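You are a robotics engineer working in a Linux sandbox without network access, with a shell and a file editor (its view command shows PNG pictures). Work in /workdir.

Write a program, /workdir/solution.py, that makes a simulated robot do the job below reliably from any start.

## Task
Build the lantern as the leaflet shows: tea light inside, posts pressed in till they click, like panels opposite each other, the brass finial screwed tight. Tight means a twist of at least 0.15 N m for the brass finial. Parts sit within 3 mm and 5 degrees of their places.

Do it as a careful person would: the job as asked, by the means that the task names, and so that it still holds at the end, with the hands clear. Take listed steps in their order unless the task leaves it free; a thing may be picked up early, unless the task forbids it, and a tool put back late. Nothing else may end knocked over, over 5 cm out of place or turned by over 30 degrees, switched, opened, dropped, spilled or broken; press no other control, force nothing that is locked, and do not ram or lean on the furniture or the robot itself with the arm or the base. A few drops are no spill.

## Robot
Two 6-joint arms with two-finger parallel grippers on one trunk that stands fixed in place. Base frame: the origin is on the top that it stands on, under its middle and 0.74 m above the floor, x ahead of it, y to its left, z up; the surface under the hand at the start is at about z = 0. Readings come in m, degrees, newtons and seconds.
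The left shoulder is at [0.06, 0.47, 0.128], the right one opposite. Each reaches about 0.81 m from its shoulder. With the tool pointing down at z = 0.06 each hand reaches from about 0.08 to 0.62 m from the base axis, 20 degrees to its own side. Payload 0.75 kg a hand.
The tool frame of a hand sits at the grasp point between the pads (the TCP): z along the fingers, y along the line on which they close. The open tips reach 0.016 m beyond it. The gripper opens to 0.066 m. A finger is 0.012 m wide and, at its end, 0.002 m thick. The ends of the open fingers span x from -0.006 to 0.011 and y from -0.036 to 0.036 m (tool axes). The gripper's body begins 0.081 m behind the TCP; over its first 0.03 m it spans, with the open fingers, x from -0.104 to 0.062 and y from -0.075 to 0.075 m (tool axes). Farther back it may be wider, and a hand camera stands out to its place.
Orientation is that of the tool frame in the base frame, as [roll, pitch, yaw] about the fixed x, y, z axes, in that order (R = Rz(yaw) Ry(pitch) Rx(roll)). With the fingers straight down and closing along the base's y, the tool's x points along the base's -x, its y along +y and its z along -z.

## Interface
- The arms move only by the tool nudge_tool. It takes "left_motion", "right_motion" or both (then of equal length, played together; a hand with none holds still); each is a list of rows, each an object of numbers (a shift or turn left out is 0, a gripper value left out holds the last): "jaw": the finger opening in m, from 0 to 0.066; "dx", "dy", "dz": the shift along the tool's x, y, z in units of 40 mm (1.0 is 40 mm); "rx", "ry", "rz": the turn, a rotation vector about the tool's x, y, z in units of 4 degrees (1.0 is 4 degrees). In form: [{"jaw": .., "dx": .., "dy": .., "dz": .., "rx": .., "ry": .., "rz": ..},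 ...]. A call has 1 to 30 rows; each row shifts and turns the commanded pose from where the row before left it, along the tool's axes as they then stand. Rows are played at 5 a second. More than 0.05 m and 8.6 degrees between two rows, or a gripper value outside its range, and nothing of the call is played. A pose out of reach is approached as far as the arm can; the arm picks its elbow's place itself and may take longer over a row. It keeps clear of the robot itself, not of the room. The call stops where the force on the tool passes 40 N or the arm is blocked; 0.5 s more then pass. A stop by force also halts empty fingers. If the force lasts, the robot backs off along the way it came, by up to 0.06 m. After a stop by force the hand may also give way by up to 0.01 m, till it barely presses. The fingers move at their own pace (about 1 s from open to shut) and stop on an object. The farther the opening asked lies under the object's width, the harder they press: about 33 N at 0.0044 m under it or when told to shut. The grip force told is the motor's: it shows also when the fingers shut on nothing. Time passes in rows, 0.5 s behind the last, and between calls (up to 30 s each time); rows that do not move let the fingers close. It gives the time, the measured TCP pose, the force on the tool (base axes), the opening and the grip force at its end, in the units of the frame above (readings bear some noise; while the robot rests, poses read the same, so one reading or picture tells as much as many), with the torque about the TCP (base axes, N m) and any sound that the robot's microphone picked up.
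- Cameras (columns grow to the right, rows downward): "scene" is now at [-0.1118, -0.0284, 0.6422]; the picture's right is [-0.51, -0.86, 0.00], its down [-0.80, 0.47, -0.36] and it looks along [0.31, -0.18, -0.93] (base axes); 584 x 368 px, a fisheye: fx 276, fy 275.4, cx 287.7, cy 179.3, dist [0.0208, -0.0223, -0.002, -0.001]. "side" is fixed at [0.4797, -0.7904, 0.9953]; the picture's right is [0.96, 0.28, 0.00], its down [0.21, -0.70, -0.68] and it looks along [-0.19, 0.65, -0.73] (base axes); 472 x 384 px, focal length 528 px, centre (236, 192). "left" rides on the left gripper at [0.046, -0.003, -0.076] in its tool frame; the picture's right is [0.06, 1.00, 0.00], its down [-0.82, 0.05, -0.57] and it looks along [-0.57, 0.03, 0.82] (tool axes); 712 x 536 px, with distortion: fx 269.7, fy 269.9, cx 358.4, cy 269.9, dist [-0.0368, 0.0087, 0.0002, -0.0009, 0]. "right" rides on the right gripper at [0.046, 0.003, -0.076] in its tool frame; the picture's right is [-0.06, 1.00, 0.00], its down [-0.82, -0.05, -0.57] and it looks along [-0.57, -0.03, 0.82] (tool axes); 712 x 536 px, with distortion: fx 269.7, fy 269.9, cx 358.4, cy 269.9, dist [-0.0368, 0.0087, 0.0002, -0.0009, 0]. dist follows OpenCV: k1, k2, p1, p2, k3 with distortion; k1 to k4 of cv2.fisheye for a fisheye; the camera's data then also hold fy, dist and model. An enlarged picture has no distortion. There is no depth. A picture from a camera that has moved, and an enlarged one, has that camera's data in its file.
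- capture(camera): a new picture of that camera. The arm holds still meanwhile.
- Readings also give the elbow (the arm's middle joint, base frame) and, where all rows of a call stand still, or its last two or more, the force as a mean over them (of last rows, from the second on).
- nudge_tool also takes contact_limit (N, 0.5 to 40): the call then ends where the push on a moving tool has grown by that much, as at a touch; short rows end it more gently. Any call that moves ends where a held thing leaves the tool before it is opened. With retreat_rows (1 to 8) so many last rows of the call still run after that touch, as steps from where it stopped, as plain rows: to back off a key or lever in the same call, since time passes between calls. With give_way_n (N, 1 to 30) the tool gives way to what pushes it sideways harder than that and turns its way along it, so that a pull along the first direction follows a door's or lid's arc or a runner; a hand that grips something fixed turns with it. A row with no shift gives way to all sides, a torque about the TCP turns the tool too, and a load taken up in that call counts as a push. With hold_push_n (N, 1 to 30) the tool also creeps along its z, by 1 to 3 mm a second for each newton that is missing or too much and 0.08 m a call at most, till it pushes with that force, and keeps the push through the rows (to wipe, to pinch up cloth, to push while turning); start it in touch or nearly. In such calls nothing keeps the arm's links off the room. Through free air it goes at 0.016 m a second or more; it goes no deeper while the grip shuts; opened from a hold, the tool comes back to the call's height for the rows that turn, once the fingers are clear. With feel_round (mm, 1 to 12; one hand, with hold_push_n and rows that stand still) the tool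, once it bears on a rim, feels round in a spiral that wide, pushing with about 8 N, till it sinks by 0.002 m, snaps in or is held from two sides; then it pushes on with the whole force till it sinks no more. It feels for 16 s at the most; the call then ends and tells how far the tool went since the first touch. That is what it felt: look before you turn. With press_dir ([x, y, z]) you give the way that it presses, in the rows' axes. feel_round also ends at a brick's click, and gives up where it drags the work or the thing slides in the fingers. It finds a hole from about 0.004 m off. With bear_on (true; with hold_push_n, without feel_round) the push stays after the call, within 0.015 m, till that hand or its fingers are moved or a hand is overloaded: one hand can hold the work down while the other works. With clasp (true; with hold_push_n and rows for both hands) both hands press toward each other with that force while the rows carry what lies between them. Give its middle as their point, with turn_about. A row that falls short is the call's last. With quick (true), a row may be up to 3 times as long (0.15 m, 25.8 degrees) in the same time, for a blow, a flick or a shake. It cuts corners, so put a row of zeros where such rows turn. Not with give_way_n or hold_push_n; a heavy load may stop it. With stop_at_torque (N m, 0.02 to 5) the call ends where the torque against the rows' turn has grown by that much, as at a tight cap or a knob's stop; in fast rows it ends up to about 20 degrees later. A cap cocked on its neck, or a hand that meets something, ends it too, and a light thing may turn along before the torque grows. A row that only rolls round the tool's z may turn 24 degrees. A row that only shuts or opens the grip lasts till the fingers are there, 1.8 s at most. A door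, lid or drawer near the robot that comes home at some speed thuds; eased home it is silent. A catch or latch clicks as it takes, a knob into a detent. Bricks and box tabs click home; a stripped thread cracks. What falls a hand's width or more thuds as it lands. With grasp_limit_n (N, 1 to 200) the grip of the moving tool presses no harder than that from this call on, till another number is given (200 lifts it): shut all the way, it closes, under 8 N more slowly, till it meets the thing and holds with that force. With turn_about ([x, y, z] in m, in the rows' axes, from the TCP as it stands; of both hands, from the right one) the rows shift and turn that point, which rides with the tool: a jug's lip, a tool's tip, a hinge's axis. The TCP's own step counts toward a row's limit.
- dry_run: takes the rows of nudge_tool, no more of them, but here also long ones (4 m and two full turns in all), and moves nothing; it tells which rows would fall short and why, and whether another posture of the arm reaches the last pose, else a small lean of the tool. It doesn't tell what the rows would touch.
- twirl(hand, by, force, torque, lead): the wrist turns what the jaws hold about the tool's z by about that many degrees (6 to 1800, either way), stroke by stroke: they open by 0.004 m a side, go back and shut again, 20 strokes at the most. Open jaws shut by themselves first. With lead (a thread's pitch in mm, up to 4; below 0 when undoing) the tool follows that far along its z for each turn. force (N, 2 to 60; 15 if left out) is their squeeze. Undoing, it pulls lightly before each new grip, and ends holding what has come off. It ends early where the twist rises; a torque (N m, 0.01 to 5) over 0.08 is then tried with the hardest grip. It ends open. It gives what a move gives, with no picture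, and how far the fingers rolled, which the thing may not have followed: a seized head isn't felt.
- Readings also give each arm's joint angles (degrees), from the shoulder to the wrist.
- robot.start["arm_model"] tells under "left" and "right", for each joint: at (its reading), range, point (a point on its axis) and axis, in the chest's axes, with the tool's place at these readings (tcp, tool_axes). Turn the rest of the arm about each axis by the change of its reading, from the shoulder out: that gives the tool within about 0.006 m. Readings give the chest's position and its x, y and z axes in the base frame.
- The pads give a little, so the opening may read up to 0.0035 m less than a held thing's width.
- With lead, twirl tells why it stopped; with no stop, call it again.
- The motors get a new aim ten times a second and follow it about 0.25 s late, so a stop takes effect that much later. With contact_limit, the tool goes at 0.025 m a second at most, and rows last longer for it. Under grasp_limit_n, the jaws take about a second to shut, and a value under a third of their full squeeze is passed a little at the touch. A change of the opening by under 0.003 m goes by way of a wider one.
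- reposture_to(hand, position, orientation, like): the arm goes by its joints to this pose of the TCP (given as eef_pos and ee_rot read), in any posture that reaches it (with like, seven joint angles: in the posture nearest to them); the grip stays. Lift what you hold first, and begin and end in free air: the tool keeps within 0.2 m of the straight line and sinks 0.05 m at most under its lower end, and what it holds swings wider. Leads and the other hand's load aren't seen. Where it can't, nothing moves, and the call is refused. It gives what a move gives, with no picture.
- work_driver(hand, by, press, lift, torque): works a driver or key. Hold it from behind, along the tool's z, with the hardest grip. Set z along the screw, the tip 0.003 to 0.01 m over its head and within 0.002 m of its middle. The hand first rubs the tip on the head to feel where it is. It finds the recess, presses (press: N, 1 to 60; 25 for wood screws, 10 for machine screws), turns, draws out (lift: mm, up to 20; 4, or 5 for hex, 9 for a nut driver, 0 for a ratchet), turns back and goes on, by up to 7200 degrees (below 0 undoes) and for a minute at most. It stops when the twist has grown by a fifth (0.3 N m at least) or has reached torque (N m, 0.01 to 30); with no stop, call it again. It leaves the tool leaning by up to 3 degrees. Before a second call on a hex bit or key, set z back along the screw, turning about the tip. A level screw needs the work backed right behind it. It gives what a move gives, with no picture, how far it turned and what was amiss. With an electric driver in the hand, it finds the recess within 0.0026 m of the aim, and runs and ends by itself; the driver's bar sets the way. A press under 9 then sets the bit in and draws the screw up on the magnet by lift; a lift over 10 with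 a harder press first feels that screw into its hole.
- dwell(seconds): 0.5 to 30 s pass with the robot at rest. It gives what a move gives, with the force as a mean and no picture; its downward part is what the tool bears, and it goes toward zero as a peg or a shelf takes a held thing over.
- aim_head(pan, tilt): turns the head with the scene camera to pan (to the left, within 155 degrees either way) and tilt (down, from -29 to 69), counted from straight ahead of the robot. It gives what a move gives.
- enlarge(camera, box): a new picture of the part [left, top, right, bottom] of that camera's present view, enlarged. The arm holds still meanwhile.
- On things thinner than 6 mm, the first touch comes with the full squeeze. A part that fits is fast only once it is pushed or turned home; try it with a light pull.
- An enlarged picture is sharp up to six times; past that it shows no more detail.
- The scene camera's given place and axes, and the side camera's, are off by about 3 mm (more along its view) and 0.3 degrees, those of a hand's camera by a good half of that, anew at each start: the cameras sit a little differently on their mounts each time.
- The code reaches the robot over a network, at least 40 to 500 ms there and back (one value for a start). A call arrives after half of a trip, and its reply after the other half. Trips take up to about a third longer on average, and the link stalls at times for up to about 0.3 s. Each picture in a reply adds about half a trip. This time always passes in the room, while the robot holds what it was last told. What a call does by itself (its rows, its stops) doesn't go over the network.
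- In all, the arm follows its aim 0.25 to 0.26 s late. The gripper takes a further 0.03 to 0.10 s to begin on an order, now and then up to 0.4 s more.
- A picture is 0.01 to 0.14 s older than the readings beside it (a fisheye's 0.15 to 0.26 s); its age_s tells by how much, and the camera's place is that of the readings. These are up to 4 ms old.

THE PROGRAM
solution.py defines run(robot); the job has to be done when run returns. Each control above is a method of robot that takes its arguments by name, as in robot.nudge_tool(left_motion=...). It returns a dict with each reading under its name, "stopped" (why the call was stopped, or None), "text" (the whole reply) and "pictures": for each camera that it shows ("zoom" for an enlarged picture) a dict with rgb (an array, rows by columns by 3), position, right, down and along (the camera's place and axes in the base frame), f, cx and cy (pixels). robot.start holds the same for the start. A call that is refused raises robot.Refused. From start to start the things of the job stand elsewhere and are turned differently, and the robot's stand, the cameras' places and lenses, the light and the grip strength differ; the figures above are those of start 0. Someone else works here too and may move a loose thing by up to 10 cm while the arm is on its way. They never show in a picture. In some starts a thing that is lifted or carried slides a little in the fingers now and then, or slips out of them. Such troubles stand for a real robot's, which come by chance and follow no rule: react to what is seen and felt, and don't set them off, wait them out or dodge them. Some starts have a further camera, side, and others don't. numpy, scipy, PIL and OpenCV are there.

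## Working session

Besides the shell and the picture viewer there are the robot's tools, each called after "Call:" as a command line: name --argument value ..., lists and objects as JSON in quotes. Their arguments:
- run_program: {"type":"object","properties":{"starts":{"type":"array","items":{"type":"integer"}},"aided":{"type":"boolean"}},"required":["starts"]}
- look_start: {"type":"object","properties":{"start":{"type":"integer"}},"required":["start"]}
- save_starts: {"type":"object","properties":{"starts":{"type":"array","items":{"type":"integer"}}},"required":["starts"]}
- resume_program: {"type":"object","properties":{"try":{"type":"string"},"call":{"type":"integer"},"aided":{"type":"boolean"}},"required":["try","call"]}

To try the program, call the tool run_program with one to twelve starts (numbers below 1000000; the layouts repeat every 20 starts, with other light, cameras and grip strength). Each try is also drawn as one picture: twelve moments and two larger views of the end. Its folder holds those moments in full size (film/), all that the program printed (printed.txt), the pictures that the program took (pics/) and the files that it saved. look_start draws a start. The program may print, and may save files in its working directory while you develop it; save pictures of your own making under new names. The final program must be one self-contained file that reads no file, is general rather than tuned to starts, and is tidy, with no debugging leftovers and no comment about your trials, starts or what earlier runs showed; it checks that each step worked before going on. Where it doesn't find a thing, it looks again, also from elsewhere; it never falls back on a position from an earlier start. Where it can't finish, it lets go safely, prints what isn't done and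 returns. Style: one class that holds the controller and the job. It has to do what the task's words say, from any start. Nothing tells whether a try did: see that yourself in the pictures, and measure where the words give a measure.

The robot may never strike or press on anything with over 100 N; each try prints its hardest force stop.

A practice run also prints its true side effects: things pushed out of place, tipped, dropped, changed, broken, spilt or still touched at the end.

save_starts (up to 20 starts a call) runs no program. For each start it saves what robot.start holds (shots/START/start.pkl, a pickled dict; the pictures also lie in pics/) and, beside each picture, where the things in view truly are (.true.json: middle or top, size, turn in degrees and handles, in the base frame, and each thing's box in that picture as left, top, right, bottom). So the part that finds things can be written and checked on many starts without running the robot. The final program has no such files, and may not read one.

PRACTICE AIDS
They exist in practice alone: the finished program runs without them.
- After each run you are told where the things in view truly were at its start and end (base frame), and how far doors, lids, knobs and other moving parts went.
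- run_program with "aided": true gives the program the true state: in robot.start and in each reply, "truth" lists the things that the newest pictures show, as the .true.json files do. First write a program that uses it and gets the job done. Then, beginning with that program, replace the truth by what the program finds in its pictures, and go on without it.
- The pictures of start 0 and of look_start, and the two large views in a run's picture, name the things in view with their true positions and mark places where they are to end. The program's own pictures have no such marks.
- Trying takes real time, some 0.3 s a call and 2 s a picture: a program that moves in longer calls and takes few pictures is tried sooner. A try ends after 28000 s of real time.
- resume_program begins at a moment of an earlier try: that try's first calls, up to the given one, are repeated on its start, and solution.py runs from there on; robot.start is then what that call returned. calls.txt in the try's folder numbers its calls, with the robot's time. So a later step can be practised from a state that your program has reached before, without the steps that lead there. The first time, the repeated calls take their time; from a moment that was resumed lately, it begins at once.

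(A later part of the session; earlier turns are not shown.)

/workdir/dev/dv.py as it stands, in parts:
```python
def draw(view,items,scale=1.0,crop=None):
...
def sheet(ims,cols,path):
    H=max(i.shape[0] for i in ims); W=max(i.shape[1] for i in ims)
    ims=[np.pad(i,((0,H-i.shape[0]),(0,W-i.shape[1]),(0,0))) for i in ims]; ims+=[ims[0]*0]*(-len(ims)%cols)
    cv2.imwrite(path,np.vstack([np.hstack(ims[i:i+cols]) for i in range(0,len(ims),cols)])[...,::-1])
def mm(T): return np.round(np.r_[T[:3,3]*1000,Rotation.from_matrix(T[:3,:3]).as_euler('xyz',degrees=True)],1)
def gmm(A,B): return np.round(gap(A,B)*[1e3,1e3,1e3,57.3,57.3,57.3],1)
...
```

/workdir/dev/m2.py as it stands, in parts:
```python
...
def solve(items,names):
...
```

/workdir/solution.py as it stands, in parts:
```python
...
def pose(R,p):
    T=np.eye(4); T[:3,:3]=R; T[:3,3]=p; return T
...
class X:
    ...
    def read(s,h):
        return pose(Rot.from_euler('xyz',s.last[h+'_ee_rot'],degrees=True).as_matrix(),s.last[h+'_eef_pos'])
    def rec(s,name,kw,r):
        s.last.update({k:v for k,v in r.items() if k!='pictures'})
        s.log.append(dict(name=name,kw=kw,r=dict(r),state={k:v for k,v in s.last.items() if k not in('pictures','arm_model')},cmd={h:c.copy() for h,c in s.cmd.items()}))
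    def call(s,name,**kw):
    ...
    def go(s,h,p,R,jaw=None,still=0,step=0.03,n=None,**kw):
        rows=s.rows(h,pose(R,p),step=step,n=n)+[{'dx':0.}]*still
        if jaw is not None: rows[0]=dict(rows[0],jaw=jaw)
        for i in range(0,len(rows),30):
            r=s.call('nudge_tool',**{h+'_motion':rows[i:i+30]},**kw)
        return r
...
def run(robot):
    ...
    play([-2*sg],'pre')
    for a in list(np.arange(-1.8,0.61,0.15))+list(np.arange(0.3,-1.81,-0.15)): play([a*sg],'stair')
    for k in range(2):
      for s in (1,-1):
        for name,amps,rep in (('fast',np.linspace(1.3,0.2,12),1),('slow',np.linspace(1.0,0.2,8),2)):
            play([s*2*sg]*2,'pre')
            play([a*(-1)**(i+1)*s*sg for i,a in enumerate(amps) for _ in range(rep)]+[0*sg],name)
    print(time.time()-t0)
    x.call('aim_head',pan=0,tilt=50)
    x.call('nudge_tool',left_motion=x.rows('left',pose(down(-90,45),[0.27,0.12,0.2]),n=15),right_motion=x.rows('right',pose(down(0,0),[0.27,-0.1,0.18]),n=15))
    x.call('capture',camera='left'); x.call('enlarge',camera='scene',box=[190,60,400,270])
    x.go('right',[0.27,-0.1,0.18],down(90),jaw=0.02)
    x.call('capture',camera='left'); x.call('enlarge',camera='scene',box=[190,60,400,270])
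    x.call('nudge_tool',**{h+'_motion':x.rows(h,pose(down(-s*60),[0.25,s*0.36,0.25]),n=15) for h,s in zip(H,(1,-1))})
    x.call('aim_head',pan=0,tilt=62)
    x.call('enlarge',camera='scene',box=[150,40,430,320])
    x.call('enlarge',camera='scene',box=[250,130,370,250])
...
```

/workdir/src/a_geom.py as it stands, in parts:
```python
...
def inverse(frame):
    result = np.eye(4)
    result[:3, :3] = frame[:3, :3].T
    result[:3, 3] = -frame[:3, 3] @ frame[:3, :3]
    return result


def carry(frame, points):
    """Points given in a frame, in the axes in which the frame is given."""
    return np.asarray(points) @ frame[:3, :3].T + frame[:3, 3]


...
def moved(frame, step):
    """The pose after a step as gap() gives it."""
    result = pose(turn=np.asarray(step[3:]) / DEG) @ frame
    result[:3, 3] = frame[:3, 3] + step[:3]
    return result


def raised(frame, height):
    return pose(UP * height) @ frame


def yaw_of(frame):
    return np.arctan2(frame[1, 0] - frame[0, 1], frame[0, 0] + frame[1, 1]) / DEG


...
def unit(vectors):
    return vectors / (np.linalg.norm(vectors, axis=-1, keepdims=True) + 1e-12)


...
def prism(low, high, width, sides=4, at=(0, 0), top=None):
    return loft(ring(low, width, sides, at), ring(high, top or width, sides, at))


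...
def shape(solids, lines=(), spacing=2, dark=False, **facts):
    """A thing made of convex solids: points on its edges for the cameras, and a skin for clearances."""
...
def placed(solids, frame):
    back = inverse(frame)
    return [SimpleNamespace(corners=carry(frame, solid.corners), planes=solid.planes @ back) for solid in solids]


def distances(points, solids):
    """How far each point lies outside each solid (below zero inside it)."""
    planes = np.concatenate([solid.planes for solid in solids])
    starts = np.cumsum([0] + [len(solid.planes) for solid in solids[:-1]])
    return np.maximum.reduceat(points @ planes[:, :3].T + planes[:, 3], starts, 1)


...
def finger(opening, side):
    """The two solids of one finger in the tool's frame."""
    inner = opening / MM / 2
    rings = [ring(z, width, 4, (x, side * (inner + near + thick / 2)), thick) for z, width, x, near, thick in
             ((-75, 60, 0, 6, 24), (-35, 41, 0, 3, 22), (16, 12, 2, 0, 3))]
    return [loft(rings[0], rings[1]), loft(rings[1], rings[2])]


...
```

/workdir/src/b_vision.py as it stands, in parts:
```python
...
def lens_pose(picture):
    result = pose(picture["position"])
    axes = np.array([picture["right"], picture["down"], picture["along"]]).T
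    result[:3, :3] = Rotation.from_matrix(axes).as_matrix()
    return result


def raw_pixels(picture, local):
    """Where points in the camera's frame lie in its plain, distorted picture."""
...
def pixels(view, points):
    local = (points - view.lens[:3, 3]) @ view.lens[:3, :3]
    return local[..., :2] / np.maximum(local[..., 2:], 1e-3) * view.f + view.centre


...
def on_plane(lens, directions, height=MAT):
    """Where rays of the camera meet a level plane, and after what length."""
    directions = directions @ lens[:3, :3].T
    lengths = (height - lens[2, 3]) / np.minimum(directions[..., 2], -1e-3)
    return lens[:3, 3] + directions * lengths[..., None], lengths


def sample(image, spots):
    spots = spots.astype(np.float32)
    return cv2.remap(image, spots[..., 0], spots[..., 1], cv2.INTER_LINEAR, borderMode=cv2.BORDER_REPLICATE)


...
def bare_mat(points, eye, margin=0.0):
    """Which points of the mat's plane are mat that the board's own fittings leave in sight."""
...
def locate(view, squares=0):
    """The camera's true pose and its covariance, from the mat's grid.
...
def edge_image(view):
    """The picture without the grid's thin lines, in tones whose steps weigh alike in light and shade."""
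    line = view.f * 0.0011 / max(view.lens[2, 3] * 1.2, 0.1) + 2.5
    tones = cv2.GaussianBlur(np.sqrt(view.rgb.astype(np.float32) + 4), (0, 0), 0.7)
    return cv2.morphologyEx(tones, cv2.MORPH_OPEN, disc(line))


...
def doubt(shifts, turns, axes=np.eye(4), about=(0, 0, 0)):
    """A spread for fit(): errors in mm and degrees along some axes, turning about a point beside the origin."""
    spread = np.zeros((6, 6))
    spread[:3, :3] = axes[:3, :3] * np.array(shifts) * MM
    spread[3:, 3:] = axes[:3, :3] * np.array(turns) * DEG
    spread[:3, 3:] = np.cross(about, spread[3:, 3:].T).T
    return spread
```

```bash
cd /workdir; cat > src/c_arm.py <<'E'


# ---------------------------------------------------------------------------- the controller

JOINT_AXES = np.eye(3)[[2, 1, 1, 2, 1, 2]]
JOINT_RANGE = np.array([[-170, -88, 14, -110, 10, -168], [170, 78, 160, 110, 122, 168]]) * DEG
FRICTION = np.array([0.35, 0.48, 0.38, 0.14, 0.12, 0.26]) * DEG
WIDEST = 0.066


def grasp(yaw, tilt, at=(0, 0, 0)):
    """The tool's pose with its pads at a point and its fingers leaning from straight down toward a bearing."""
    result = pose(turn=(0, 0, yaw)) @ pose(turn=(0, 180 - tilt, 0))
    result[:3, 3] = at - result[:3, :3] @ PAD
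    return result


class Unfinished(Exception):
    """The job can't go on."""


class Lantern:
    def __init__(self, robot):
        self.robot = robot
        self.readings = dict(robot.start)
        self.plain = dict(robot.start["pictures"])
        self.stand = np.eye(4)
        self.scene = None
        self.parts = {}
        self.arms = {hand: self.describe_arm(hand) for hand in HANDS}

    def ask(self, control, **arguments):
        reply = getattr(self.robot, control)(**arguments)
        self.readings.update(reply)
        return reply

    # ------------------------------------------------------------------------ the arms' model

    def describe_arm(self, hand):
        model = self.robot.start["arm_model"][hand]
        points = np.array([model["point"][joint] for joint in (1, 3, 5)] + [model["tcp"]])
        upper, fore, tool = np.linalg.norm(np.diff(points, axis=0), axis=1)
        errors = np.tile([0.8 * MM] * 3 + [0.1 * DEG] * 3, (8, 1))
        errors[0], errors[7] = [5 * MM] * 3 + [0.6 * DEG] * 3, [1.7 * MM] * 3 + [0.2 * DEG] * 3
        errors[1:7, 3:] += JOINT_AXES * DEG
        read = self.read_pose(hand)
        return SimpleNamespace(shoulder=points[0] + self.readings["chest position"], lengths=(upper, fore, tool),
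                               mount=inverse(read) @ lens_pose(self.plain[hand]), aim=read, sag=np.zeros(6),
                               error_sizes=errors.ravel(), errors=np.zeros((8, 6)), sightings=[], held=None)

    def read_pose(self, hand):
        turn = Rotation.from_euler("xyz", self.readings[hand + "_ee_rot"], degrees=True).as_rotvec(degrees=True)
        return pose(self.readings[hand + "_eef_pos"], turn)

    def links(self, hand, joints):
        """The frames of the arm's foot, its six joints and the tool, as the motors reckon them."""
        upper, fore, tool = self.arms[hand].lengths
        frames = [pose(self.arms[hand].shoulder)]
        for angle, axis, length in zip(joints, JOINT_AXES, (0, 0, upper, fore, 0, 0)):
            frames.append(frames[-1] @ pose(UP * length, axis * angle / DEG))
        return frames + [frames[-1] @ pose(UP * tool)]

    def joints(self, hand, read):
        upper, fore, tool = self.arms[hand].lengths
        x, y, z = read[:3, 3] - tool * read[:3, 2] - self.arms[hand].shoulder
        waist = np.arctan2(y, x)
        elbow = np.arccos(np.clip((x * x + y * y + z * z - upper ** 2 - fore ** 2) / (2 * upper * fore), -1, 1))
        shoulder = np.arctan2(np.hypot(x, y), z) - np.arctan2(fore * np.sin(elbow), upper + fore * np.cos(elbow))
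        wrist = (pose(turn=(0, -(shoulder + elbow) / DEG, 0)) @ pose(turn=(0, 0, -waist / DEG)) @ read)[:3, :3]
        return np.array([waist, shoulder, elbow, np.arctan2(wrist[1, 2], wrist[0, 2]),
                         np.arccos(np.clip(wrist[2, 2], -1, 1)), np.arctan2(wrist[2, 1], -wrist[2, 0])])

    def warp(self, hand, frames):
        """What turns a read pose into the true one in the board's frame, at this posture."""
        result = self.stand
        for frame, error in zip(frames, self.arms[hand].errors):
            result = result @ frame @ moved(np.eye(4), error) @ inverse(frame)
        return result

    def tool_at(self, hand, joints):
        frames = self.links(hand, joints)
        return self.warp(hand, frames[:7]) @ frames[7]

    def posture(self, hand):
        return self.joints(hand, self.read_pose(hand))

    def tool(self, hand):
        return self.tool_at(hand, self.posture(hand))

    def posture_for(self, hand, tool, rounds=3):
        """The joint readings at which the tool truly has this pose."""
        joints = self.joints(hand, inverse(self.stand) @ tool)
        for _ in range(rounds):
            joints = self.joints(hand, inverse(self.warp(hand, self.links(hand, joints)[:7])) @ tool)
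        return joints

    def lens_frames(self, hand, read_lens):
        return self.links(hand, self.joints(hand, read_lens @ inverse(self.arms[hand].mount)))[:7] + [read_lens]

    def calibrate(self, hand, read_lens, true_lens, covariance):
        """Adds a sighting of the grid and finds the small errors of the links that explain all sightings best."""
        arm = self.arms[hand]
        noise = np.linalg.inv(np.linalg.cholesky(covariance + np.diag([0.35 * MM] * 3 + [0.07 * DEG] * 3) ** 2))
        frames = self.lens_frames(hand, read_lens)
        slopes = np.hstack([doubt([1 / MM] * 3, [1 / DEG] * 3, self.stand @ frame,
                                  self.stand[:3, :3] @ (frame - read_lens)[:3, 3]) for frame in frames])
        arm.sightings.append((frames, true_lens, noise, noise @ slopes * arm.error_sizes))
        slopes = np.vstack([sighting[3] for sighting in arm.sightings])
        for _ in range(2):
            misses = np.concatenate([noise @ gap(self.warp(hand, frames) @ frames[7], seen)
                                     for frames, seen, noise, _ in arm.sightings])
            step = np.linalg.solve(slopes.T @ slopes + np.eye(48), slopes.T @ misses - arm.errors.ravel() / arm.error_sizes)
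            arm.errors = arm.errors + (step * arm.error_sizes).reshape(8, 6)

    # ------------------------------------------------------------------------ moving

    def rows(self, hand, aims):
        rows, arm = [], self.arms[hand]
        for aim in aims:
            step = gap(arm.aim, aim)
            count = int(max(np.linalg.norm(step[:3]) / 0.045, np.linalg.norm(step[3:]) / (8 * DEG))) + 1
            for _ in range(count):
                local = (step.reshape(2, 3) / count) @ arm.aim[:3, :3] / [[0.04], [4 * DEG]]
                rows.append(dict(zip(("dx", "dy", "dz", "rx", "ry", "rz"), local.ravel().tolist())))
                arm.aim = moved(arm.aim, step / count)
        return rows

    def play(self, hand, aims, jaw=None, **options):
        rows = self.rows(hand, aims)
        if jaw is not None:
            rows[0]["jaw"] = float(jaw)
        for first in range(0, len(rows), 30):
            reply = self.ask("nudge_tool", **{hand + "_motion": rows[first:first + 30]}, **options)
            if reply["stopped"]:
                break
        return reply

    def follow(self, hand, path, jaw=None, learn=True, **options):
        """Moves through postures, aiming beyond each by what friction and weight hold the joints back."""
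        arm, start = self.arms[hand], self.posture(hand)
        ways = np.clip(np.diff([start, *path], axis=0) * min(len(path), 6) / (0.08 * DEG), -1, 1)
        aims = [self.links(hand, joints + arm.sag + FRICTION * way)[7] for joints, way in zip(path, ways)]
        reply = self.play(hand, aims, jaw, **options)
        if learn and not reply["stopped"]:
            end = self.posture(hand)
            lag = self.joints(hand, arm.aim) - end
            slid = (abs(ways[-1]) == 1) & (abs(end - start) > 0.1 * DEG)
            arm.sag = np.clip(arm.sag + 0.5 * slid * (lag - FRICTION * ways[-1] - arm.sag), lag - FRICTION, lag + FRICTION)
            arm.sag = np.clip(arm.sag, -1.5 * DEG, 1.5 * DEG)
        return reply

    def line(self, hand, start, goal, pace):
        """Postures along a straight line of the tool, so far apart, ending gently."""
        step = gap(start, goal)
        count = int(max(np.linalg.norm(step[:3]), 0.2 * np.linalg.norm(step[3:])) / pace) + 1
        shares = [*np.arange(1, count) / count, *([1 - 0.3 / count] if count > 1 else []), 1]
        return [self.posture_for(hand, moved(start, step * share)) for share in shares]

    def glide(self, hand, goal, pace=0.012, **options):
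        return self.follow(hand, self.line(hand, self.tool(hand), goal, pace), **options)

    def settle(self, hand, goal, point=PAD, across=0.6 * MM, along=1.0 * MM, turn=0.6, tries=6):
        """Brings a point of the tool to its place until the readings agree."""
        for _ in range(tries):
            tool = self.tool(hand)
            miss = carry(goal, point) - carry(tool, point)
            if np.hypot(*miss[:2]) < across and abs(miss[2]) < along and np.linalg.norm(gap(tool, goal)[3:]) < turn * DEG:
                return True
            self.glide(hand, goal)
        return False

    def rest(self, hand, jaw=None, rows=1):
        """Aims where the arm is, so that it neither creeps nor presses."""
        aim = self.links(hand, self.posture(hand) + self.arms[hand].sag)[7]
        return self.play(hand, [aim] * rows, jaw)

    def set_jaw(self, hand, opening, **options):
        return self.ask("nudge_tool", **{hand + "_motion": [{"jaw": float(opening)}]}, **options)

    # ------------------------------------------------------------------------ keeping clear

    def fixtures(self):
        pedestals = [placed([PEDESTAL], self.stand @ pose(arm.shoulder * [1, 1, 0]))[0] for arm in self.arms.values()]
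        return placed([TABLE, BOARD, HOLDER, RACK] + SURROUNDINGS, np.eye(4)) + placed(MAST, self.stand) + pedestals

    def part_solids(self, without=()):
        return [solid for name, part in self.parts.items() if name not in without and part.pose is not None
                for solid in placed(part.shape.solids, part.pose)]

    def arm_solids(self, hand, lens=True):
        opening, joints = self.readings[hand + "_width"], self.posture(hand)
        frames = self.links(hand, joints)
        gripper = finger(opening, 1) + finger(opening, -1) + PALM + [LENS] * lens
        return (placed(gripper, self.tool_at(hand, joints))
                + placed([prism(-35, 335, 84)], self.stand @ frames[2]) + placed([prism(-35, 335, 84)], self.stand @ frames[3]))

    def obstacles(self, hand, without=()):
        other = HANDS[hand == "left"]
        return self.fixtures() + self.part_solids((*without, self.arms[hand].held)) + self.arm_solids(other)

    def hand_skin(self, opening, load=None):
        """Points on the gripper, and on what it holds, with the room that each needs."""
        points = shape(finger(opening, 1) + finger(opening, -1) + PALM + [LENS], spacing=99).skin
        points[:, 2] = np.minimum(points[:, 2], 0.013)
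        room = np.interp(points[:, 2], (-0.08, 0.0), (0.005, 0.002))
        if load is not None:
            points, room = np.r_[points, load], np.r_[room, np.zeros(len(load))]
        return points, room

    def clearance(self, hand, joints, tool, skin, solids):
        """How far the gripper and the forearm stay from the solids."""
        frames = self.links(hand, joints)
        forearm = carry(self.stand, np.linspace(frames[3][:3, 3], frames[5][:3, 3], 9))
        points, room = np.r_[carry(tool, skin[0]), forearm], np.r_[skin[1], np.full(9, 0.045)]
        near = [solid for solid, far in zip(solids, distances(points[::16], solids).min(0)) if far < 0.11]
        return min((distances(points, near).min(1) - room).min(), 0.05) if near else 0.05

    def load_skin(self, hand):
        part = self.parts.get(self.arms[hand].held)
        return carry(part.hold, part.shape.skin) if part else None

    def travel(self, hand, goal, jaw=None):
        """Swings the arm by its joints to a pose, rising on the way as far as it must to keep clear."""
        start, end = self.posture(hand), self.posture_for(hand, goal)
        skin = self.hand_skin(max(jaw or 0, self.readings[hand + "_width"]), self.load_skin(hand))
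        solids = self.obstacles(hand)
        error = inverse(self.links(hand, end)[7]) @ inverse(self.stand) @ goal

        def room(joints):
            tool = self.stand @ self.links(hand, joints)[7] @ error if far_part(joints) else self.tool_at(hand, joints)
            return self.clearance(hand, joints, tool, skin, solids), tool[:3, 3]

        def far_part(joints):
            return min(abs(joints - start).max(), abs(joints - end).max()) > 15 * DEG

        ends = [room(start), room(end)]

        def spread(first, second, pace):
            count = int(np.linalg.norm((second - first) * [0.55, 0.55, 0.4, 0.25, 0.25, 0.2]) / pace) + 1
            return list(np.linspace(first, second, count + 1)[1:])

        def free(first, second):
            for joints in spread(first, second, 0.02):
                clear, at = room(joints)
                if clear < min(0.022, *[0.8 * near - MM + 0.15 * np.linalg.norm(at - there) for near, there in ends]):
                    return False
            return True

        def lifts(joints):
            ways = [np.array([0, -back, fold, 0, back - fold, 0]) * DEG * size
                    for size in (0, 5, 10, 16, 24, 34) for back, fold in ((1, 0), (1, 0.8), (0.3, -0.6))[:1 + 2 * bool(size)]]
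            lifted = [np.clip(joints + way, *JOINT_RANGE) if way.any() else joints for way in ways]
            return [each for each in lifted if each is joints or free(joints, each)]

        routes = [(start, end)] if free(start, end) else sorted(
            [(first, second) for first in lifts(start) for second in lifts(end)],
            key=lambda route: abs(route[0] - start).sum() + abs(route[1] - end).sum())
        for first, second in routes:
            if len(routes) == 1 and first is start and second is end or free(first, second):
                path = spread(start, first, 0.025) + spread(first, second, 0.04) + spread(second, end, 0.025)
                path[-1:] = [end + 0.3 * (path[-2] - end), end]
                return self.follow(hand, path, jaw)
        raise Unfinished(f"the {hand} arm finds no clear way")

    def parking(self, hand):
        side = 1 if hand == "left" else -1
        return self.stand @ grasp(-10 * side, 0, self.arms[hand].shoulder + [0.22, -0.02 * side, 0.14])

    def park(self, hand):
        if np.linalg.norm(gap(self.tool(hand), self.parking(hand))[:3]) > 0.03:
            self.travel(hand, self.parking(hand))

    # ------------------------------------------------------------------------ looking

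    def look(self, camera, target, span):
        """An enlarged picture, so many pixels of the plain one wide, around a place."""
        plain = self.plain[camera]
        height, width = plain["rgb"].shape[:2]
        lens = self.scene if camera == "scene" else self.tool(camera) @ self.arms[camera].mount
        half = np.array([span, span if camera == "scene" else span * height / width]) / 2
        middle = np.clip(raw_pixels(plain, carry(inverse(lens), [target]))[0], half, np.array([width, height]) - half)
        box = [int(round(edge)) for edge in np.r_[middle - half, middle + half]]
        picture = self.ask("enlarge", camera=camera, box=box)["pictures"]["zoom"]
        view = SimpleNamespace(rgb=picture["rgb"], f=picture["f"], centre=np.array([picture["cx"], picture["cy"]]) - 0.5,
                               lens=lens, camera=camera, located=False)
        if camera != "scene":
            read = lens_pose(picture)
            view.lens = self.warp(camera, self.lens_frames(camera, read)) @ read
            sure = len(self.arms[camera].sightings) >= 3
            found = locate(view, 0 if sure else 3)
            if found and (not sure or (abs(gap(view.lens, found[0])) < [4 * MM] * 3 + [DEG] * 3).all()):
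                self.calibrate(camera, read, *found)
                view.lens, view.located = found[0], True
            view.posture = self.joints(camera, read @ inverse(self.arms[camera].mount))
        view.tones = edge_image(view)
        view.robot = [solid for hand in HANDS for solid in self.arm_solids(hand, hand != camera)]
        return view

    def measure(self, name, guess, spread, views):
        others = placed([BOARD, HOLDER, RACK], np.eye(4)) + self.part_solids([name])
        for view in views:
            view.screens = others + view.robot
        return fit(self.parts[name].shape, guess, spread, views)

    def find_board(self):
        """Finds the green mat in the scene camera's view, and with its grid the camera's true pose."""
        for pan, tilt in ((0, 62), (12, 56), (-12, 66)):
            self.ask("aim_head", pan=pan, tilt=tilt)
            self.plain["scene"] = self.ask("capture", camera="scene")["pictures"]["scene"]
            self.scene = read = lens_pose(self.plain["scene"])
            view = self.look("scene", on_plane(read, UP)[0], 280)
            logs = np.log(cv2.GaussianBlur(view.rgb.astype(np.float32), (0, 0), 2) + 8)
            green = (logs[..., 1] - logs[..., 0]) * (logs[..., 1] > np.log(60)) - (logs[..., 1] <= np.log(60))
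            cells = np.stack(np.meshgrid(np.arange(-0.5, 0.5, 0.004), np.arange(-0.6, 0.6, 0.004), [MAT], indexing="ij"), -1)[:, :, 0]
            pattern = cells[90:185, 65:235]
            pattern = bare_mat(pattern, UP * 99).astype(np.float32)
            trials = []
            for yaw in range(-15, 16, 3):
                frame = pose((0.3, 0, 0), (0, 0, yaw))
                flat = sample(np.clip(green, *np.percentile(green, (35, 92))).astype(np.float32), pixels(view, carry(frame, cells)))
                _, score, _, (column, row) = cv2.minMaxLoc(cv2.matchTemplate(flat, pattern, cv2.TM_CCOEFF))
                trials.append((score, yaw, frame @ pose(((row - 90) * 0.004, (column - 65) * 0.004, 0))))
            view.lens = inverse(max(trials)[2]) @ read
            found = locate(view, 2)
            if found:
                self.scene = view.lens = found[0]
                self.stand = self.scene @ inverse(read)
                self.parts["base"] = SimpleNamespace(shape=SHAPES["base"], pose=pose(UP * MAT))
                view.robot = []
                base = self.measure("base", pose(UP * MAT), doubt((2, 2, 0.1), (0.05, 0.05, 1)), [view])
                if base.match > 0.2:
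                    self.parts["base"].pose = base.pose
                    return view
        raise Unfinished("the board is not in sight")
E
cat > dev/devtail.py <<'E'


import pickle, time, os
class Dev(Lantern):
    log=[]; count=0; t0=time.time()
    def ask(self,control,**kw):
        try: r=super().ask(control,**kw)
        finally: Dev.count+=1
        Dev.log.append(dict(n=Dev.count,name=control,kw=kw,r={k:v for k,v in r.items() if k!='pictures'},aim={h:a.aim.copy() for h,a in self.arms.items()}))
        if r.get('stopped'): print('   STOP',Dev.count,control,r['stopped'])
        return r
    def note(self,*a): print(f"[{Dev.count} {self.readings['clock']:.0f}s]",*a)
    def check(self,tag):
        pickle.dump({k:v for k,v in self.__dict__.items() if k!='robot'},open(f'ck_{tag}.pkl','wb')); self.note('checkpoint',tag)
    def restore(self,path):
        self.__dict__.update(pickle.load(open(path,'rb'))); self.readings.update(self.robot.start)
    def measure(self,name,guess,spread,views):
        r=super().measure(name,guess,spread,views)
        self.note('fit',name,mm(r.pose),'d',gmm(guess,r.pose),round(float(r.match),2),r.points)
        sheet([draw(v,[(self.parts[name].shape,r.pose)],crop=400) for v in views],len(views),f'fit_{Dev.count:03d}_{name.replace(" ","")}.png')
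        return r
    def dump(self): pickle.dump(Dev.log,open('log.pkl','wb')); print('real',round(time.time()-Dev.t0))
E
cat > dev/e4.py <<'E'
def run(robot):
    x=Dev(robot)
    try: main(x)
    finally: x.dump()
def main(x):
    for h in HANDS:
        q=x.posture(h); e=x.joints(h,x.parking(h)); m=(q+e)/2; m[1]=min(q[1],e[1])
        x.follow(h,list(np.linspace(q,e,12)[1:]),jaw=0.066)
    x.find_board(); x.note('stand',mm(x.stand))
    for i,(a,b) in enumerate([(-50,170),(5,170),(-50,225),(5,225)]): x.parts[f'post{i}']=SimpleNamespace(shape=SHAPES['post'],pose=pose(np.array([a,b,9])*MM))
    for i,a in enumerate([-57,-5,47,99]): x.parts[f'panel{i}']=SimpleNamespace(shape=SHAPES['panel'],pose=pose(np.array([a,-205,9])*MM,(0,0,90)))
    h='left'
    for yaw,tilt,at in((-90,0,(0.03,0.13,0.22)),(-20,-15,(0.08,0.15,0.21)),(-130,20,(0.03,0.10,0.19))):
        T=grasp(yaw,tilt,at); x.travel(h,T); x.note('arr',gmm(T,x.tool(h))); b=x.tool(h); v=x.look(h,on_plane(x.tool(h)@x.arms[h].mount,np.array([0,-0.25,1]))[0],480); x.note(v.located,gmm(b,x.tool(h)))
    name='post3'; P=x.parts[name]; G=grasp(-90,35,(0,0,0.055))
    x.travel(h,P.pose@G@pose((0,0,-0.06)),jaw=0.04); b=x.tool(h)
    v=x.look(h,carry(P.pose,(0,0,0.06)),400); x.note(v.located,gmm(b,x.tool(h)))
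    P.pose=x.measure(name,P.pose,doubt((1,1,0.2),(0.7,0.7,2)),[v]).pose
    T=P.pose@G; x.glide(h,T); x.note('glide',gmm(T,x.tool(h)))
    for k in range(3): x.glide(h,T); x.note('again',gmm(T,x.tool(h)))
    x.set_jaw(h,0); x.note('shut',x.readings[h+'_width'],x.readings[h+'_grip_force'],gmm(T,x.tool(h)))
    P.hold=inverse(x.tool(h))@P.pose; x.arms[h].held=name
    x.glide(h,raised(x.tool(h),0.035),pace=0.006); x.note('lifted',x.readings[h+'_width'],gmm(T,x.tool(h)))
    S=x.parts['base'].pose@pose((0.048,-0.048,0.0222))
    x.travel(h,raised(S,0.012)@inverse(P.hold)); x.rest(h)
    for k in range(2):
        v=x.look(h,carry(S,(0,0,0.04)),400); w=x.look('scene',carry(S,(0,0,0.06)),90); P.pose=x.tool(h)@P.hold
        sp=doubt((2,1,2),(1.5,3,1),x.tool(h),P.pose[:3,:3]@(0,0,0.055))
        x.measure(name,P.pose,sp,[v]); x.measure(name,P.pose,sp,[w]); P.pose=x.measure(name,P.pose,sp,[v,w]).pose
        x.note('hold',gmm(P.hold,inverse(x.tool(h))@P.pose)); P.hold=inverse(x.tool(h))@P.pose
        x.measure('base',x.parts['base'].pose,doubt((1,1,0.1),(0.05,0.05,0.5)),[v]); x.measure('base',x.parts['base'].pose,doubt((1,1,0.1),(0.05,0.05,0.5)),[w])
        for j in range(5): x.glide(h,raised(S,0.003)@inverse(P.hold)); x.note('settle',gmm(raised(S,0.003),x.tool(h)@P.hold))
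        x.rest(h); x.note('rest',gmm(raised(S,0.003),x.tool(h)@P.hold))
    x.check('hover')
    x.push(h,name,S)
def push(x,h,name,S):
    P=x.parts[name]; d=(x.arms[h].aim[:3,:3].T@(inverse(x.stand)[:3,:3]@-UP)).tolist()
    r=x.ask('nudge_tool',**{h+'_motion':[{'dx':0}]*5},hold_push_n=15,feel_round=3,press_dir=d); print(r['text'])
    x.note('felt',gmm(S,x.tool(h)@P.hold),'aim',gmm(x.arms[h].aim,x.read_pose(h)))
    x.ask('dwell',seconds=1); x.note('dwell',gmm(S,x.tool(h)@P.hold),x.readings[h+'_wrist_force'])
    v=x.look(h,carry(S,(0,0,0.04)),400); w=x.look('scene',carry(S,(0,0,0.06)),90); P.pose=x.tool(h)@P.hold
    x.measure(name,P.pose,doubt((2,1,2),(1.5,3,1),x.tool(h),P.pose[:3,:3]@(0,0,0.055)),[v,w])
    print(x.ask('dry_run',**{h+'_motion':[{'dx':0}]})['text'])
Dev.push=push
E
cat > dev/build.sh <<'E'
#!/bin/sh
cd /workdir; cat src/*.py dev/dv.py dev/devtail.py "$@" > solution.py; python3 -m py_compile solution.py
E
chmod +x dev/build.sh; dev/build.sh dev/e4.py
cat > dev/t4.py <<'E'
import pickle,glob,time
exec(''.join(open(f).read() for f in sorted(glob.glob('src/*.py')))+open('dev/dv.py').read())
for s in (7,9,10,16):
    L=pickle.load(open(f'runs/007_start{s}/log.pkl','rb'))
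    class R:
        start=L[0]['r']
        def aim_head(s,**k): return L[-3]['r']
        def capture(s,**k): return {'pictures':{'scene':{**R.start['pictures']['scene'],**{k:L[-2]['r']['pictures']['zoom'][k] for k in('position','right','down','along')}}}}
        def enlarge(s,**k): print(k); return L[-2]['r']
    x=Lantern(R()); t=time.time(); x.find_board(); print(s,mm(inverse(x.stand)),mm(x.parts['base'].pose),time.time()-t)
    for h in HANDS: print(x.posture(h)/DEG,x.readings[h+'_joint angles'],gmm(x.links(h,x.posture(h))[7],x.read_pose(h)))
E
python3 dev/t4.py
```

```text
{'camera': 'scene', 'box': [148, 39, 428, 319]}
7 [318.    5.7   0.4   0.1  -0.1   0.2] [-0.   0.3  9.  -0.   0.   0.1] 0.787569522857666
[-29.69 -15.64 101.22  -0.4   94.54  30.58] [29.7, -26.8, 0.0, 112.4, 0.4, 94.6, -30.6] [ 0.  0.  0. -0. -0. -0.]
[ 30.77 -15.71 100.72   0.24  94.55 -28.91] [30.8, -26.9, 0.0, 111.9, 0.2, 94.6, -28.9] [ 0.  0.  0.  0. -0.  0.]
{'camera': 'scene', 'box': [148, 39, 428, 319]}
9 [263.9  53.4  -9.7  -0.3   0.4  -0. ] [-0.   0.2  9.   0.   0.   0.1] 0.6713037490844727
[-29.76 -15.35 100.82  -0.57  94.75  30.89] [29.8, -26.5, 0.0, 112.1, 0.5, 94.7, -30.9] [ 0.  0.  0. -0. -0.  0.]
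[ 29.79 -14.92  99.6    0.36  95.29 -30.07] [29.8, -26.2, 0.0, 110.9, 0.3, 95.3, -30.1] [ 0.  0.  0.  0. -0.  0.]
{'camera': 'scene', 'box': [148, 39, 428, 319]}
10 [267.3   5.7  -9.7   0.    0.2  -0.2] [0.  0.2 9.  0.  0.  0. ] 0.7231590747833252
[-29.52 -15.26 100.85  -0.41  94.89  30.75] [29.5, -26.5, 0.0, 112.1, 0.4, 94.9, -30.8] [ 0.  0. -0. -0. -0.  0.]
[ 30.06 -15.46  99.99   0.37  95.22 -29.71] [30.1, -26.7, 0.0, 111.2, 0.3, 95.2, -29.7] [ 0.  0. -0.  0.  0. -0.]
{'camera': 'scene', 'box': [148, 39, 428, 319]}
16 [214.3  53.1  -5.6  -0.2   0.2  -0.3] [-0.1  0.2  9.   0.  -0.   0. ] 0.6240966320037842
[-30.49 -15.07 100.85   0.13  94.83  30.02] [30.5, -26.3, 0.0, 112.1, -0.2, 94.8, -30.0] [-0.  0.  0. -0. -0. -0.]
[ 29.41 -15.54 100.14   0.8   94.82 -30.42] [29.4, -26.8, 0.0, 111.3, 0.8, 94.9, -30.5] [ 0. -0.  0. -0.  0.  0.]
```

```bash
cd /workdir; python3 - <<'E'
s=open('src/c_arm.py').read()
s=s.replace("""                self.stand = self.scene @ inverse(read)
""","""                origin = on_plane(read, unit(inverse(self.scene)[:3, 3]), 0.0)[0]
                self.stand = inverse(pose(origin, (0, 0, yaw_of(read @ inverse(self.scene)))))
""")
open('src/c_arm.py','w').write(s)
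E
python3 dev/t4.py | grep -v '^[\[{]'; dev/build.sh dev/e4.py
```

```text
7 [318.2   5.7   0.    0.    0.    0.2] [-0.   0.3  9.  -0.   0.   0.1] 0.7043673992156982
9 [258.6  52.6   0.    0.    0.   -0. ] [-0.   0.2  9.   0.   0.   0.1] 0.7652919292449951
10 [262.    5.7   0.    0.    0.   -0.2] [0.  0.2 9.  0.  0.  0. ] 0.695453405380249
16 [211.7  52.7   0.    0.    0.   -0.3] [-0.1  0.2  9.   0.  -0.   0. ] 0.778937816619873
```

Call:
run_program --starts '[1]'

```text
start 1: the program crashed; ended at 48 s after 19 calls; force stops 0; side effects: ln post3 is still touched; picture: runs/008_start1/film.png
truly, at the start (base frame, m): battery tea light middle [0.31, -0.112, 0.029], turned -65.0 degrees; copper tree panel middle [0.158, -0.2, 0.061], turned -90.0 degrees; gold sunburst panel middle [0.21, -0.2, 0.061], turned -90.0 degrees; copper tree panel middle [0.262, -0.2, 0.061], turned -90.0 degrees; gold sunburst panel middle [0.314, -0.2, 0.061], turned -90.0 degrees; lantern roof middle [0.347, 0.245, 0.038], turned -85.0 degrees; copper roof step middle [0.384, 0.053, 0.015], turned -44.0 degrees; black roof step middle [0.255, 0.137, 0.015], turned 15.0 degrees; grooved post middle [0.165, 0.175, 0.071], turned -90.0 degrees; grooved post middle [0.22, 0.175, 0.071], turned -90.0 degrees; grooved post middle [0.165, 0.23, 0.071], turned -90.0 degrees; grooved post middle [0.22, 0.23, 0.071], turned -90.0 degrees; brass finial middle [0.31, 0.11, 0.027], turned 3.0 degrees; lantern leaflet middle [0.53, 0.018, 0.133], turned -90.0 degrees; lantern base middle [0.215, 0.005, 0.02], turned -90.0 degrees; lantern project board middle [0.265, 0.005, 0.015], turned -90.0 degrees
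truly, at the end (base frame, m): battery tea light middle [0.31, -0.112, 0.029], turned -65.0 degrees; copper tree panel middle [0.158, -0.2, 0.061], turned -90.0 degrees; gold sunburst panel middle [0.21, -0.2, 0.061], turned -90.0 degrees; copper tree panel middle [0.262, -0.2, 0.061], turned -90.0 degrees; gold sunburst panel middle [0.314, -0.2, 0.061], turned -90.0 degrees; lantern roof middle [0.347, 0.245, 0.038], turned -85.0 degrees; copper roof step middle [0.384, 0.053, 0.015], turned -44.0 degrees; black roof step middle [0.255, 0.137, 0.015], turned 15.0 degrees; grooved post middle [0.165, 0.175, 0.071], turned -90.0 degrees; grooved post middle [0.22, 0.175, 0.071], turned -90.0 degrees; grooved post middle [0.165, 0.23, 0.071], turned -90.0 degrees; grooved post middle [0.222, 0.231, 0.106], turned -90.0 degrees; brass finial middle [0.31, 0.11, 0.027], turned 3.0 degrees; red t-shirt middle [0.35, 0.429, 0.039]; lantern base middle [0.215, 0.005, 0.02], turned -90.0 degrees; white shirt tray middle [0.355, 0.425, 0.025], turned -90.0 degrees
[5 8s] fit base [-0.   0.3  9.   0.   0.  -0. ] d [-0.   0.3 -0.   0.   0.  -0. ] 0.45 505
[5 8s] stand [-215.8   -4.     0.     0.     0.     0.1]
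[6 14s] arr [-2.5  1.4  0.3  0.8 -0.8  0.1]
[7 14s] True [ 2.9  7.6  0.6  2.4  1.4 -1.1]
[8 20s] arr [-1.8 -0.7  0.5 -0.1  0.2 -0.7]
[9 20s] True [ 1.5 -2.   1.5 -0.2 -0.  -0.1]
[10 27s] arr [-1.2 -1.2 -0.4  0.3 -0.1  0.1]
[11 27s] True [ 0.2 -0.3 -0.6  0.   0.1 -0. ]
[13 37s] True [ 0.8  0.4  0.4 -0.1 -0.   0. ]
[13 37s] fit post3 [  5.1 225.3   9.   -0.2  -0.   -0. ] d [ 0.1  0.3 -0.  -0.2 -0.  -0. ] 0.39 177
[14 40s] glide [-1.3 -0.5  0.1 -0.1  0.  -0.7]
[15 42s] again [-0.9 -0.8  0.3 -0.1 -0.2 -0.7]
[16 43s] again [ 0.4  0.2  0.4  0.  -0.1  0.2]
[17 44s] again [ 0.5  0.5  0.1  0.1 -0.1  0.3]
[18 45s] shut 0.0152 33.3 [ 0.7  0.5 -0.2  0.3 -0.1  0.3]
[19 47s] lifted 0.0152 [ 1.4  1.3 34.2  0.5 -0.1  0.7]
real 78
Traceback (most recent call last):
  File "solution.py", line 851, in run
    try: main(x)
         ~~~~^^^
  File "solution.py", line 873, in main
    x.travel(h,raised(S,0.012)@inverse(P.hold)); x.rest(h)
    ~~~~~~~~^^^^^^^^^^^^^^^^^^^^^^^^^^^^^^^^^^^
  File "solution.py", line 732, in travel
    raise Unfinished(f"the {hand} arm finds no clear way")
<run_path>.Unfinished: the left arm finds no clear way
```

```bash
cd /workdir; python3 - <<'E'
s=open('src/c_arm.py').read()
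a=s.index("    def travel("); b=s.index("    def parking(")
s=s[:a]+'''    def route(self, hand, goal, jaw):
        """Postures that lead to a pose by the joints, rising on the way as far as they must to keep clear."""
        start, end = self.posture(hand), self.posture_for(hand, goal)
        skin = self.hand_skin(max(jaw, self.readings[hand + "_width"]), self.load_skin(hand))
        solids = self.obstacles(hand)

        def room(joints):
            tool = self.tool_at(hand, joints)
            return self.clearance(hand, joints, tool, skin, solids), tool[:3, 3]

        def between(first, second, pace):
            count = int(np.linalg.norm((second - first) * LEVERS) / pace) + 1
            return list(np.linspace(first, second, count + 1)[1:])

        def free(first, second):
            path = between(first, second, 0.02)
            for joints in path[1::3] + path[0::3] + path[2::3]:
                clear, at = room(joints)
                if clear < min(0.02, *[0.8 * near - 2 * MM + 0.1 * np.linalg.norm(at - there) for near, there in ends]):
                    return False
            return True

        def lifts(joints):
            read = self.links(hand, joints)[7]
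            inward = unit((self.arms[hand].shoulder - read[:3, 3]) * [1, 1, 0])
            lifted = [self.joints(hand, pose((UP + back * inward) * height) @ read)
                      for height in (0.02, 0.045, 0.075, 0.11, 0.16, 0.22) for back in (0, 0.6)]
            lifted += [joints + np.array([0, -1, 0, 0, 1, 0]) * angle * DEG for angle in (6, 12, 20, 30)]
            return [joints] + [each for each in lifted if reachable(each) and free(joints, each)]

        ends = [room(start), room(end)]
        vias = (start, end)
        if not free(*vias):
            ups, downs = lifts(start), lifts(end)
            pairs = sorted([(up, down) for up in ups for down in downs],
                           key=lambda pair: np.linalg.norm((np.array(pair) - [start, end]) * LEVERS, axis=1).sum())
            vias = next((pair for pair in pairs if free(*pair)), None)
            if vias is None:
                return None
        path = [start] + between(start, vias[0], 0.02) + between(*vias, 0.04) + between(vias[1], end, 0.02)
        while len(path) > 1 and np.allclose(path[-1], end):
            path.pop()
        return path[1:] + [end + 0.3 * (path[-1] - end), end]

    def travel(self, hand, goal, jaw=None):
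        path = self.route(hand, goal, jaw or 0)
        if path is None:
            raise Unfinished(f"the {hand} arm finds no clear way")
        return self.follow(hand, path, jaw)

'''+s[b:]
s=s.replace("WIDEST = 0.066\n","LEVERS = np.array([0.55, 0.55, 0.4, 0.25, 0.25, 0.2])\nWIDEST = 0.066\n")
s=s.replace("class Unfinished(",'''def reachable(joints):
    return (joints > JOINT_RANGE[0]).all() and (joints < JOINT_RANGE[1]).all()


class Unfinished(''')
open('src/c_arm.py','w').write(s)
E
dev/build.sh dev/e4.py
```

```text
(no output)
```

Call:
run_program --starts '[1]'

```text
start 1: the program ran to its end; ended at 78 s after 42 calls; force stops 0; side effects: ln post3 is still touched; picture: runs/009_start1/film.png
truly, at the start (base frame, m): battery tea light middle [0.31, -0.112, 0.029], turned -65.0 degrees; copper tree panel middle [0.158, -0.2, 0.061], turned -90.0 degrees; gold sunburst panel middle [0.21, -0.2, 0.061], turned -90.0 degrees; copper tree panel middle [0.262, -0.2, 0.061], turned -90.0 degrees; gold sunburst panel middle [0.314, -0.2, 0.061], turned -90.0 degrees; lantern roof middle [0.347, 0.245, 0.038], turned -85.0 degrees; copper roof step middle [0.384, 0.053, 0.015], turned -44.0 degrees; black roof step middle [0.255, 0.137, 0.015], turned 15.0 degrees; grooved post middle [0.165, 0.175, 0.071], turned -90.0 degrees; grooved post middle [0.22, 0.175, 0.071], turned -90.0 degrees; grooved post middle [0.165, 0.23, 0.071], turned -90.0 degrees; grooved post middle [0.22, 0.23, 0.071], turned -90.0 degrees; brass finial middle [0.31, 0.11, 0.027], turned 3.0 degrees; lantern leaflet middle [0.53, 0.018, 0.133], turned -90.0 degrees; lantern base middle [0.215, 0.005, 0.02], turned -90.0 degrees; lantern project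 board middle [0.265, 0.005, 0.015], turned -90.0 degrees
truly, at the end (base frame, m): battery tea light middle [0.31, -0.112, 0.029], turned -65.0 degrees; copper tree panel middle [0.158, -0.2, 0.061], turned -90.0 degrees; gold sunburst panel middle [0.21, -0.2, 0.061], turned -90.0 degrees; copper tree panel middle [0.262, -0.2, 0.061], turned -90.0 degrees; gold sunburst panel middle [0.314, -0.2, 0.061], turned -90.0 degrees; lantern roof middle [0.347, 0.245, 0.038], turned -85.0 degrees; copper roof step middle [0.384, 0.053, 0.015], turned -44.0 degrees; black roof step middle [0.255, 0.137, 0.015], turned 15.0 degrees; grooved post middle [0.165, 0.175, 0.071], turned -90.0 degrees; grooved post middle [0.22, 0.175, 0.071], turned -90.0 degrees; grooved post middle [0.165, 0.23, 0.071], turned -90.0 degrees; grooved post middle [0.263, -0.043, 0.083], turned -90.0 degrees; brass finial middle [0.31, 0.11, 0.027], turned 3.0 degrees; lantern project board middle [0.265, 0.005, 0.015], turned -90.0 degrees; lantern base middle [0.215, 0.005, 0.02], turned -90.0 degrees; blue t-shirt middle [0.359, -0.41, 0.038]
 0.3  0.1]
[27 58s] settle [ 0.6  0.3 -1.8  0.1 -0.1  0. ]
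[28 59s] settle [-0.3 -0.5  0.1 -0.2  0.1  0.1]
[29 60s] rest [-0.3 -0.6  0.4 -0.2  0.1  0.1]
[31 60s] fit post3 [ 47.6 -48.4  34.2   0.2   0.    0.2] d [-0.2 -0.1 -0.4  0.4 -0.1  0.1] 0.36 125
[31 60s] fit post3 [ 47.  -47.8  33.9   0.1   0.7  -0. ] d [-0.8  0.5 -0.6  0.3  0.6 -0.1] 0.27 219
[31 60s] fit post3 [ 47.6 -48.   34.7  -0.1   0.    0. ] d [-0.2  0.3  0.2  0.1 -0.1 -0. ] 0.29 342
[31 60s] hold [ 0.1 -0.2 -0.3 -0.   0.1  0.1]
[31 60s] fit base [-0.1  0.2  9.  -0.   0.   0. ] d [-0.2 -0.1  0.  -0.  -0.  -0. ] 0.49 72
[31 60s] fit base [ 0.3  0.6  9.   0.  -0.   0.1] d [ 0.3  0.3  0.   0.  -0.   0. ] 0.33 165
[32 63s] settle [-0.7 -2.   1.8 -0.5 -0.1 -0.3]
[33 64s] settle [ 0.3  0.5  0.9  0.  -0.  -0.1]
[34 65s] settle [ 0.9 -1.1  1.4 -0.3 -0.2  0.2]
[35 66s] settle [ 0.4 -0.8  1.  -0.2 -0.3  0.1]
[36 68s] settle [-1.8  2.6 -0.7  0.5  0.2 -0.2]
[37 69s] rest [-2.2  3.5 -1.   0.8  0.3 -0.3]
[37 69s] checkpoint hover
   STOP 38 nudge_tool stopped in row 5 (left hand): it sank and bears again, or is held from two sides; the commanded pose is now the measured one
clock: 73.8
left_eef_pos: [0.2601, -0.0469, 0.0913]
left_ee_rot: [179.1, 39.1, 90.8]
left_wrist_force: [3.7, -5.4, 3.9]
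left_mean force: [0.69, -1.61, 7.86]
left_wrist_torque: [0.45, 0.28, -0.04]
left_width: 0.0153
left_grip_force: 32.9
left_joint angles: [63.5, 22.5, 0.0, 94.5, 31.1, 30.3, -48.0]
left_elbow: [0.1352, 0.318, 0.3809]
right_eef_pos: [0.2773, -0.4534, 0.274]
right_ee_rot: [179.3, 0.0, -170.5]
right_wrist_force: [1.8, 0.4, 0.2]
right_mean force: [0.66, 0.26, 0.1]
right_wrist_torque: [0.02, 0.05, -0.05]
right_width: 0.0659
right_grip_force: 0.1
right_joint angles: [3.8, -26.0, 0.0, 106.4, 0.7, 99.6, -5.7]
right_elbow: [-0.0205, -0.4752, 0.4259]
left joints allow a turn about the tool's z of: [120.0, -220.0]
the left tool went since the first touch: [0.001, 0.0013, -0.0096]
chest position: [-0.0, -0.0, 0.1281]
chest axes: [[1.0, 0.0, 0.0], [0.0, 1.0, 0.0], [0.0, 0.0, 1.0]]
head pan, tilt: [0.0, 62.0]
heard: snap
stopped in row 5 (left hand): it sank and bears again, or is held from two sides; the commanded pose is now the measured one
[38 74s] felt [  0.   -2.1 -10.5  -1.8   0.1  -0.3] aim [  2.4  -0.  -16.2  -1.7  -0.4   0. ]
[39 76s] dwell [ -0.   -2.3 -10.5  -2.    0.1  -0.3] [2.5, -4.8, 3.4]
[41 76s] fit post3 [ 48.3 -47.9  20.7  -0.   -0.   -0.3] d [ 0.2  2.1  0.1  1.9 -0.1 -0.1] 0.29 314
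every row is in reach
real 172
```

```bash
cd /workdir; sed -n 16,34p runs/009_start1/printed.txt; ls runs/009_start1; python3 -c "
import pickle
L=pickle.load(open('runs/009_start1/log.pkl','rb')); print(L[37]['r'].keys())"
```

```text
[19 43s] lifted 0.0153 [ 0.   0.4 35.1  0.2 -0.3  0.1]
[23 51s] fit post3 [ 47.7 -47.1  38.4   0.8  -0.3  -0.2] d [ 0.4  0.1  0.4  0.1 -0.2  0. ] 0.38 120
[23 51s] fit post3 [ 47.3 -45.9  37.9   1.1  -0.1  -0.3] d [-0.   1.3 -0.2  0.3  0.1 -0. ] 0.25 218
[23 51s] fit post3 [ 47.6 -46.2  37.9   0.9  -0.3  -0.5] d [ 0.3  1.  -0.1  0.2 -0.1 -0.2] 0.29 339
[23 51s] hold [ 0.9  0.3 -0.4  0.   0.2  0.3]
[23 51s] fit base [-0.1  0.1  9.  -0.   0.   0. ] d [-0.2 -0.2  0.  -0.  -0.   0. ] 0.48 78
[23 51s] fit base [ 0.3  0.6  9.   0.  -0.   0.1] d [ 0.2  0.3  0.   0.  -0.   0. ] 0.33 162
[24 54s] settle [ 1.6 -0.4  0.3  0.2  0.   0. ]
[25 56s] settle [-0.9 -0.2 -3.8  0.1 -0.1 -0.1]
[26 57s] settle [-1.   1.7 -3.3  0.5  0.3  0.1]
[27 58s] settle [ 0.6  0.3 -1.8  0.1 -0.1  0. ]
[28 59s] settle [-0.3 -0.5  0.1 -0.2  0.1  0.1]
[29 60s] rest [-0.3 -0.6  0.4 -0.2  0.1  0.1]
[31 60s] fit post3 [ 47.6 -48.4  34.2   0.2   0.    0.2] d [-0.2 -0.1 -0.4  0.4 -0.1  0.1] 0.36 125
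[31 60s] fit post3 [ 47.  -47.8  33.9   0.1   0.7  -0. ] d [-0.8  0.5 -0.6  0.3  0.6 -0.1] 0.27 219
[31 60s] fit post3 [ 47.6 -48.   34.7  -0.1   0.    0. ] d [-0.2  0.3  0.2  0.1 -0.1 -0. ] 0.29 342
[31 60s] hold [ 0.1 -0.2 -0.3 -0.   0.1  0.1]
[31 60s] fit base [-0.1  0.2  9.  -0.   0.   0. ] d [-0.2 -0.1  0.  -0.  -0.  -0. ] 0.49 72
[31 60s] fit base [ 0.3  0.6  9.   0.  -0.   0.1] d [ 0.3  0.3  0.   0.  -0.   0. ] 0.33 165
calls.txt
ck_hover.pkl
film
film.png
fit_005_base.png
fit_013_post3.png
fit_023_base.png
fit_023_post3.png
fit_031_base.png
fit_031_post3.png
fit_041_post3.png
log.pkl
pics
printed.txt
solution.py
dict_keys(['stopped', 'text', 'clock', 'left_eef_pos', 'left_ee_rot', 'left_wrist_force', 'left_mean force', 'left_wrist_torque', 'left_width', 'left_grip_force', 'left_joint angles', 'left_elbow', 'right_eef_pos', 'right_ee_rot', 'right_wrist_force', 'right_mean force', 'right_wrist_torque', 'right_width', 'right_grip_force', 'right_joint angles', 'right_elbow', "left joints allow a turn about the tool's z of", 'the left tool went since the first touch', 'chest position', 'chest axes', 'head pan, tilt', 'heard', 'stopped in row 5 (left hand)'])
```

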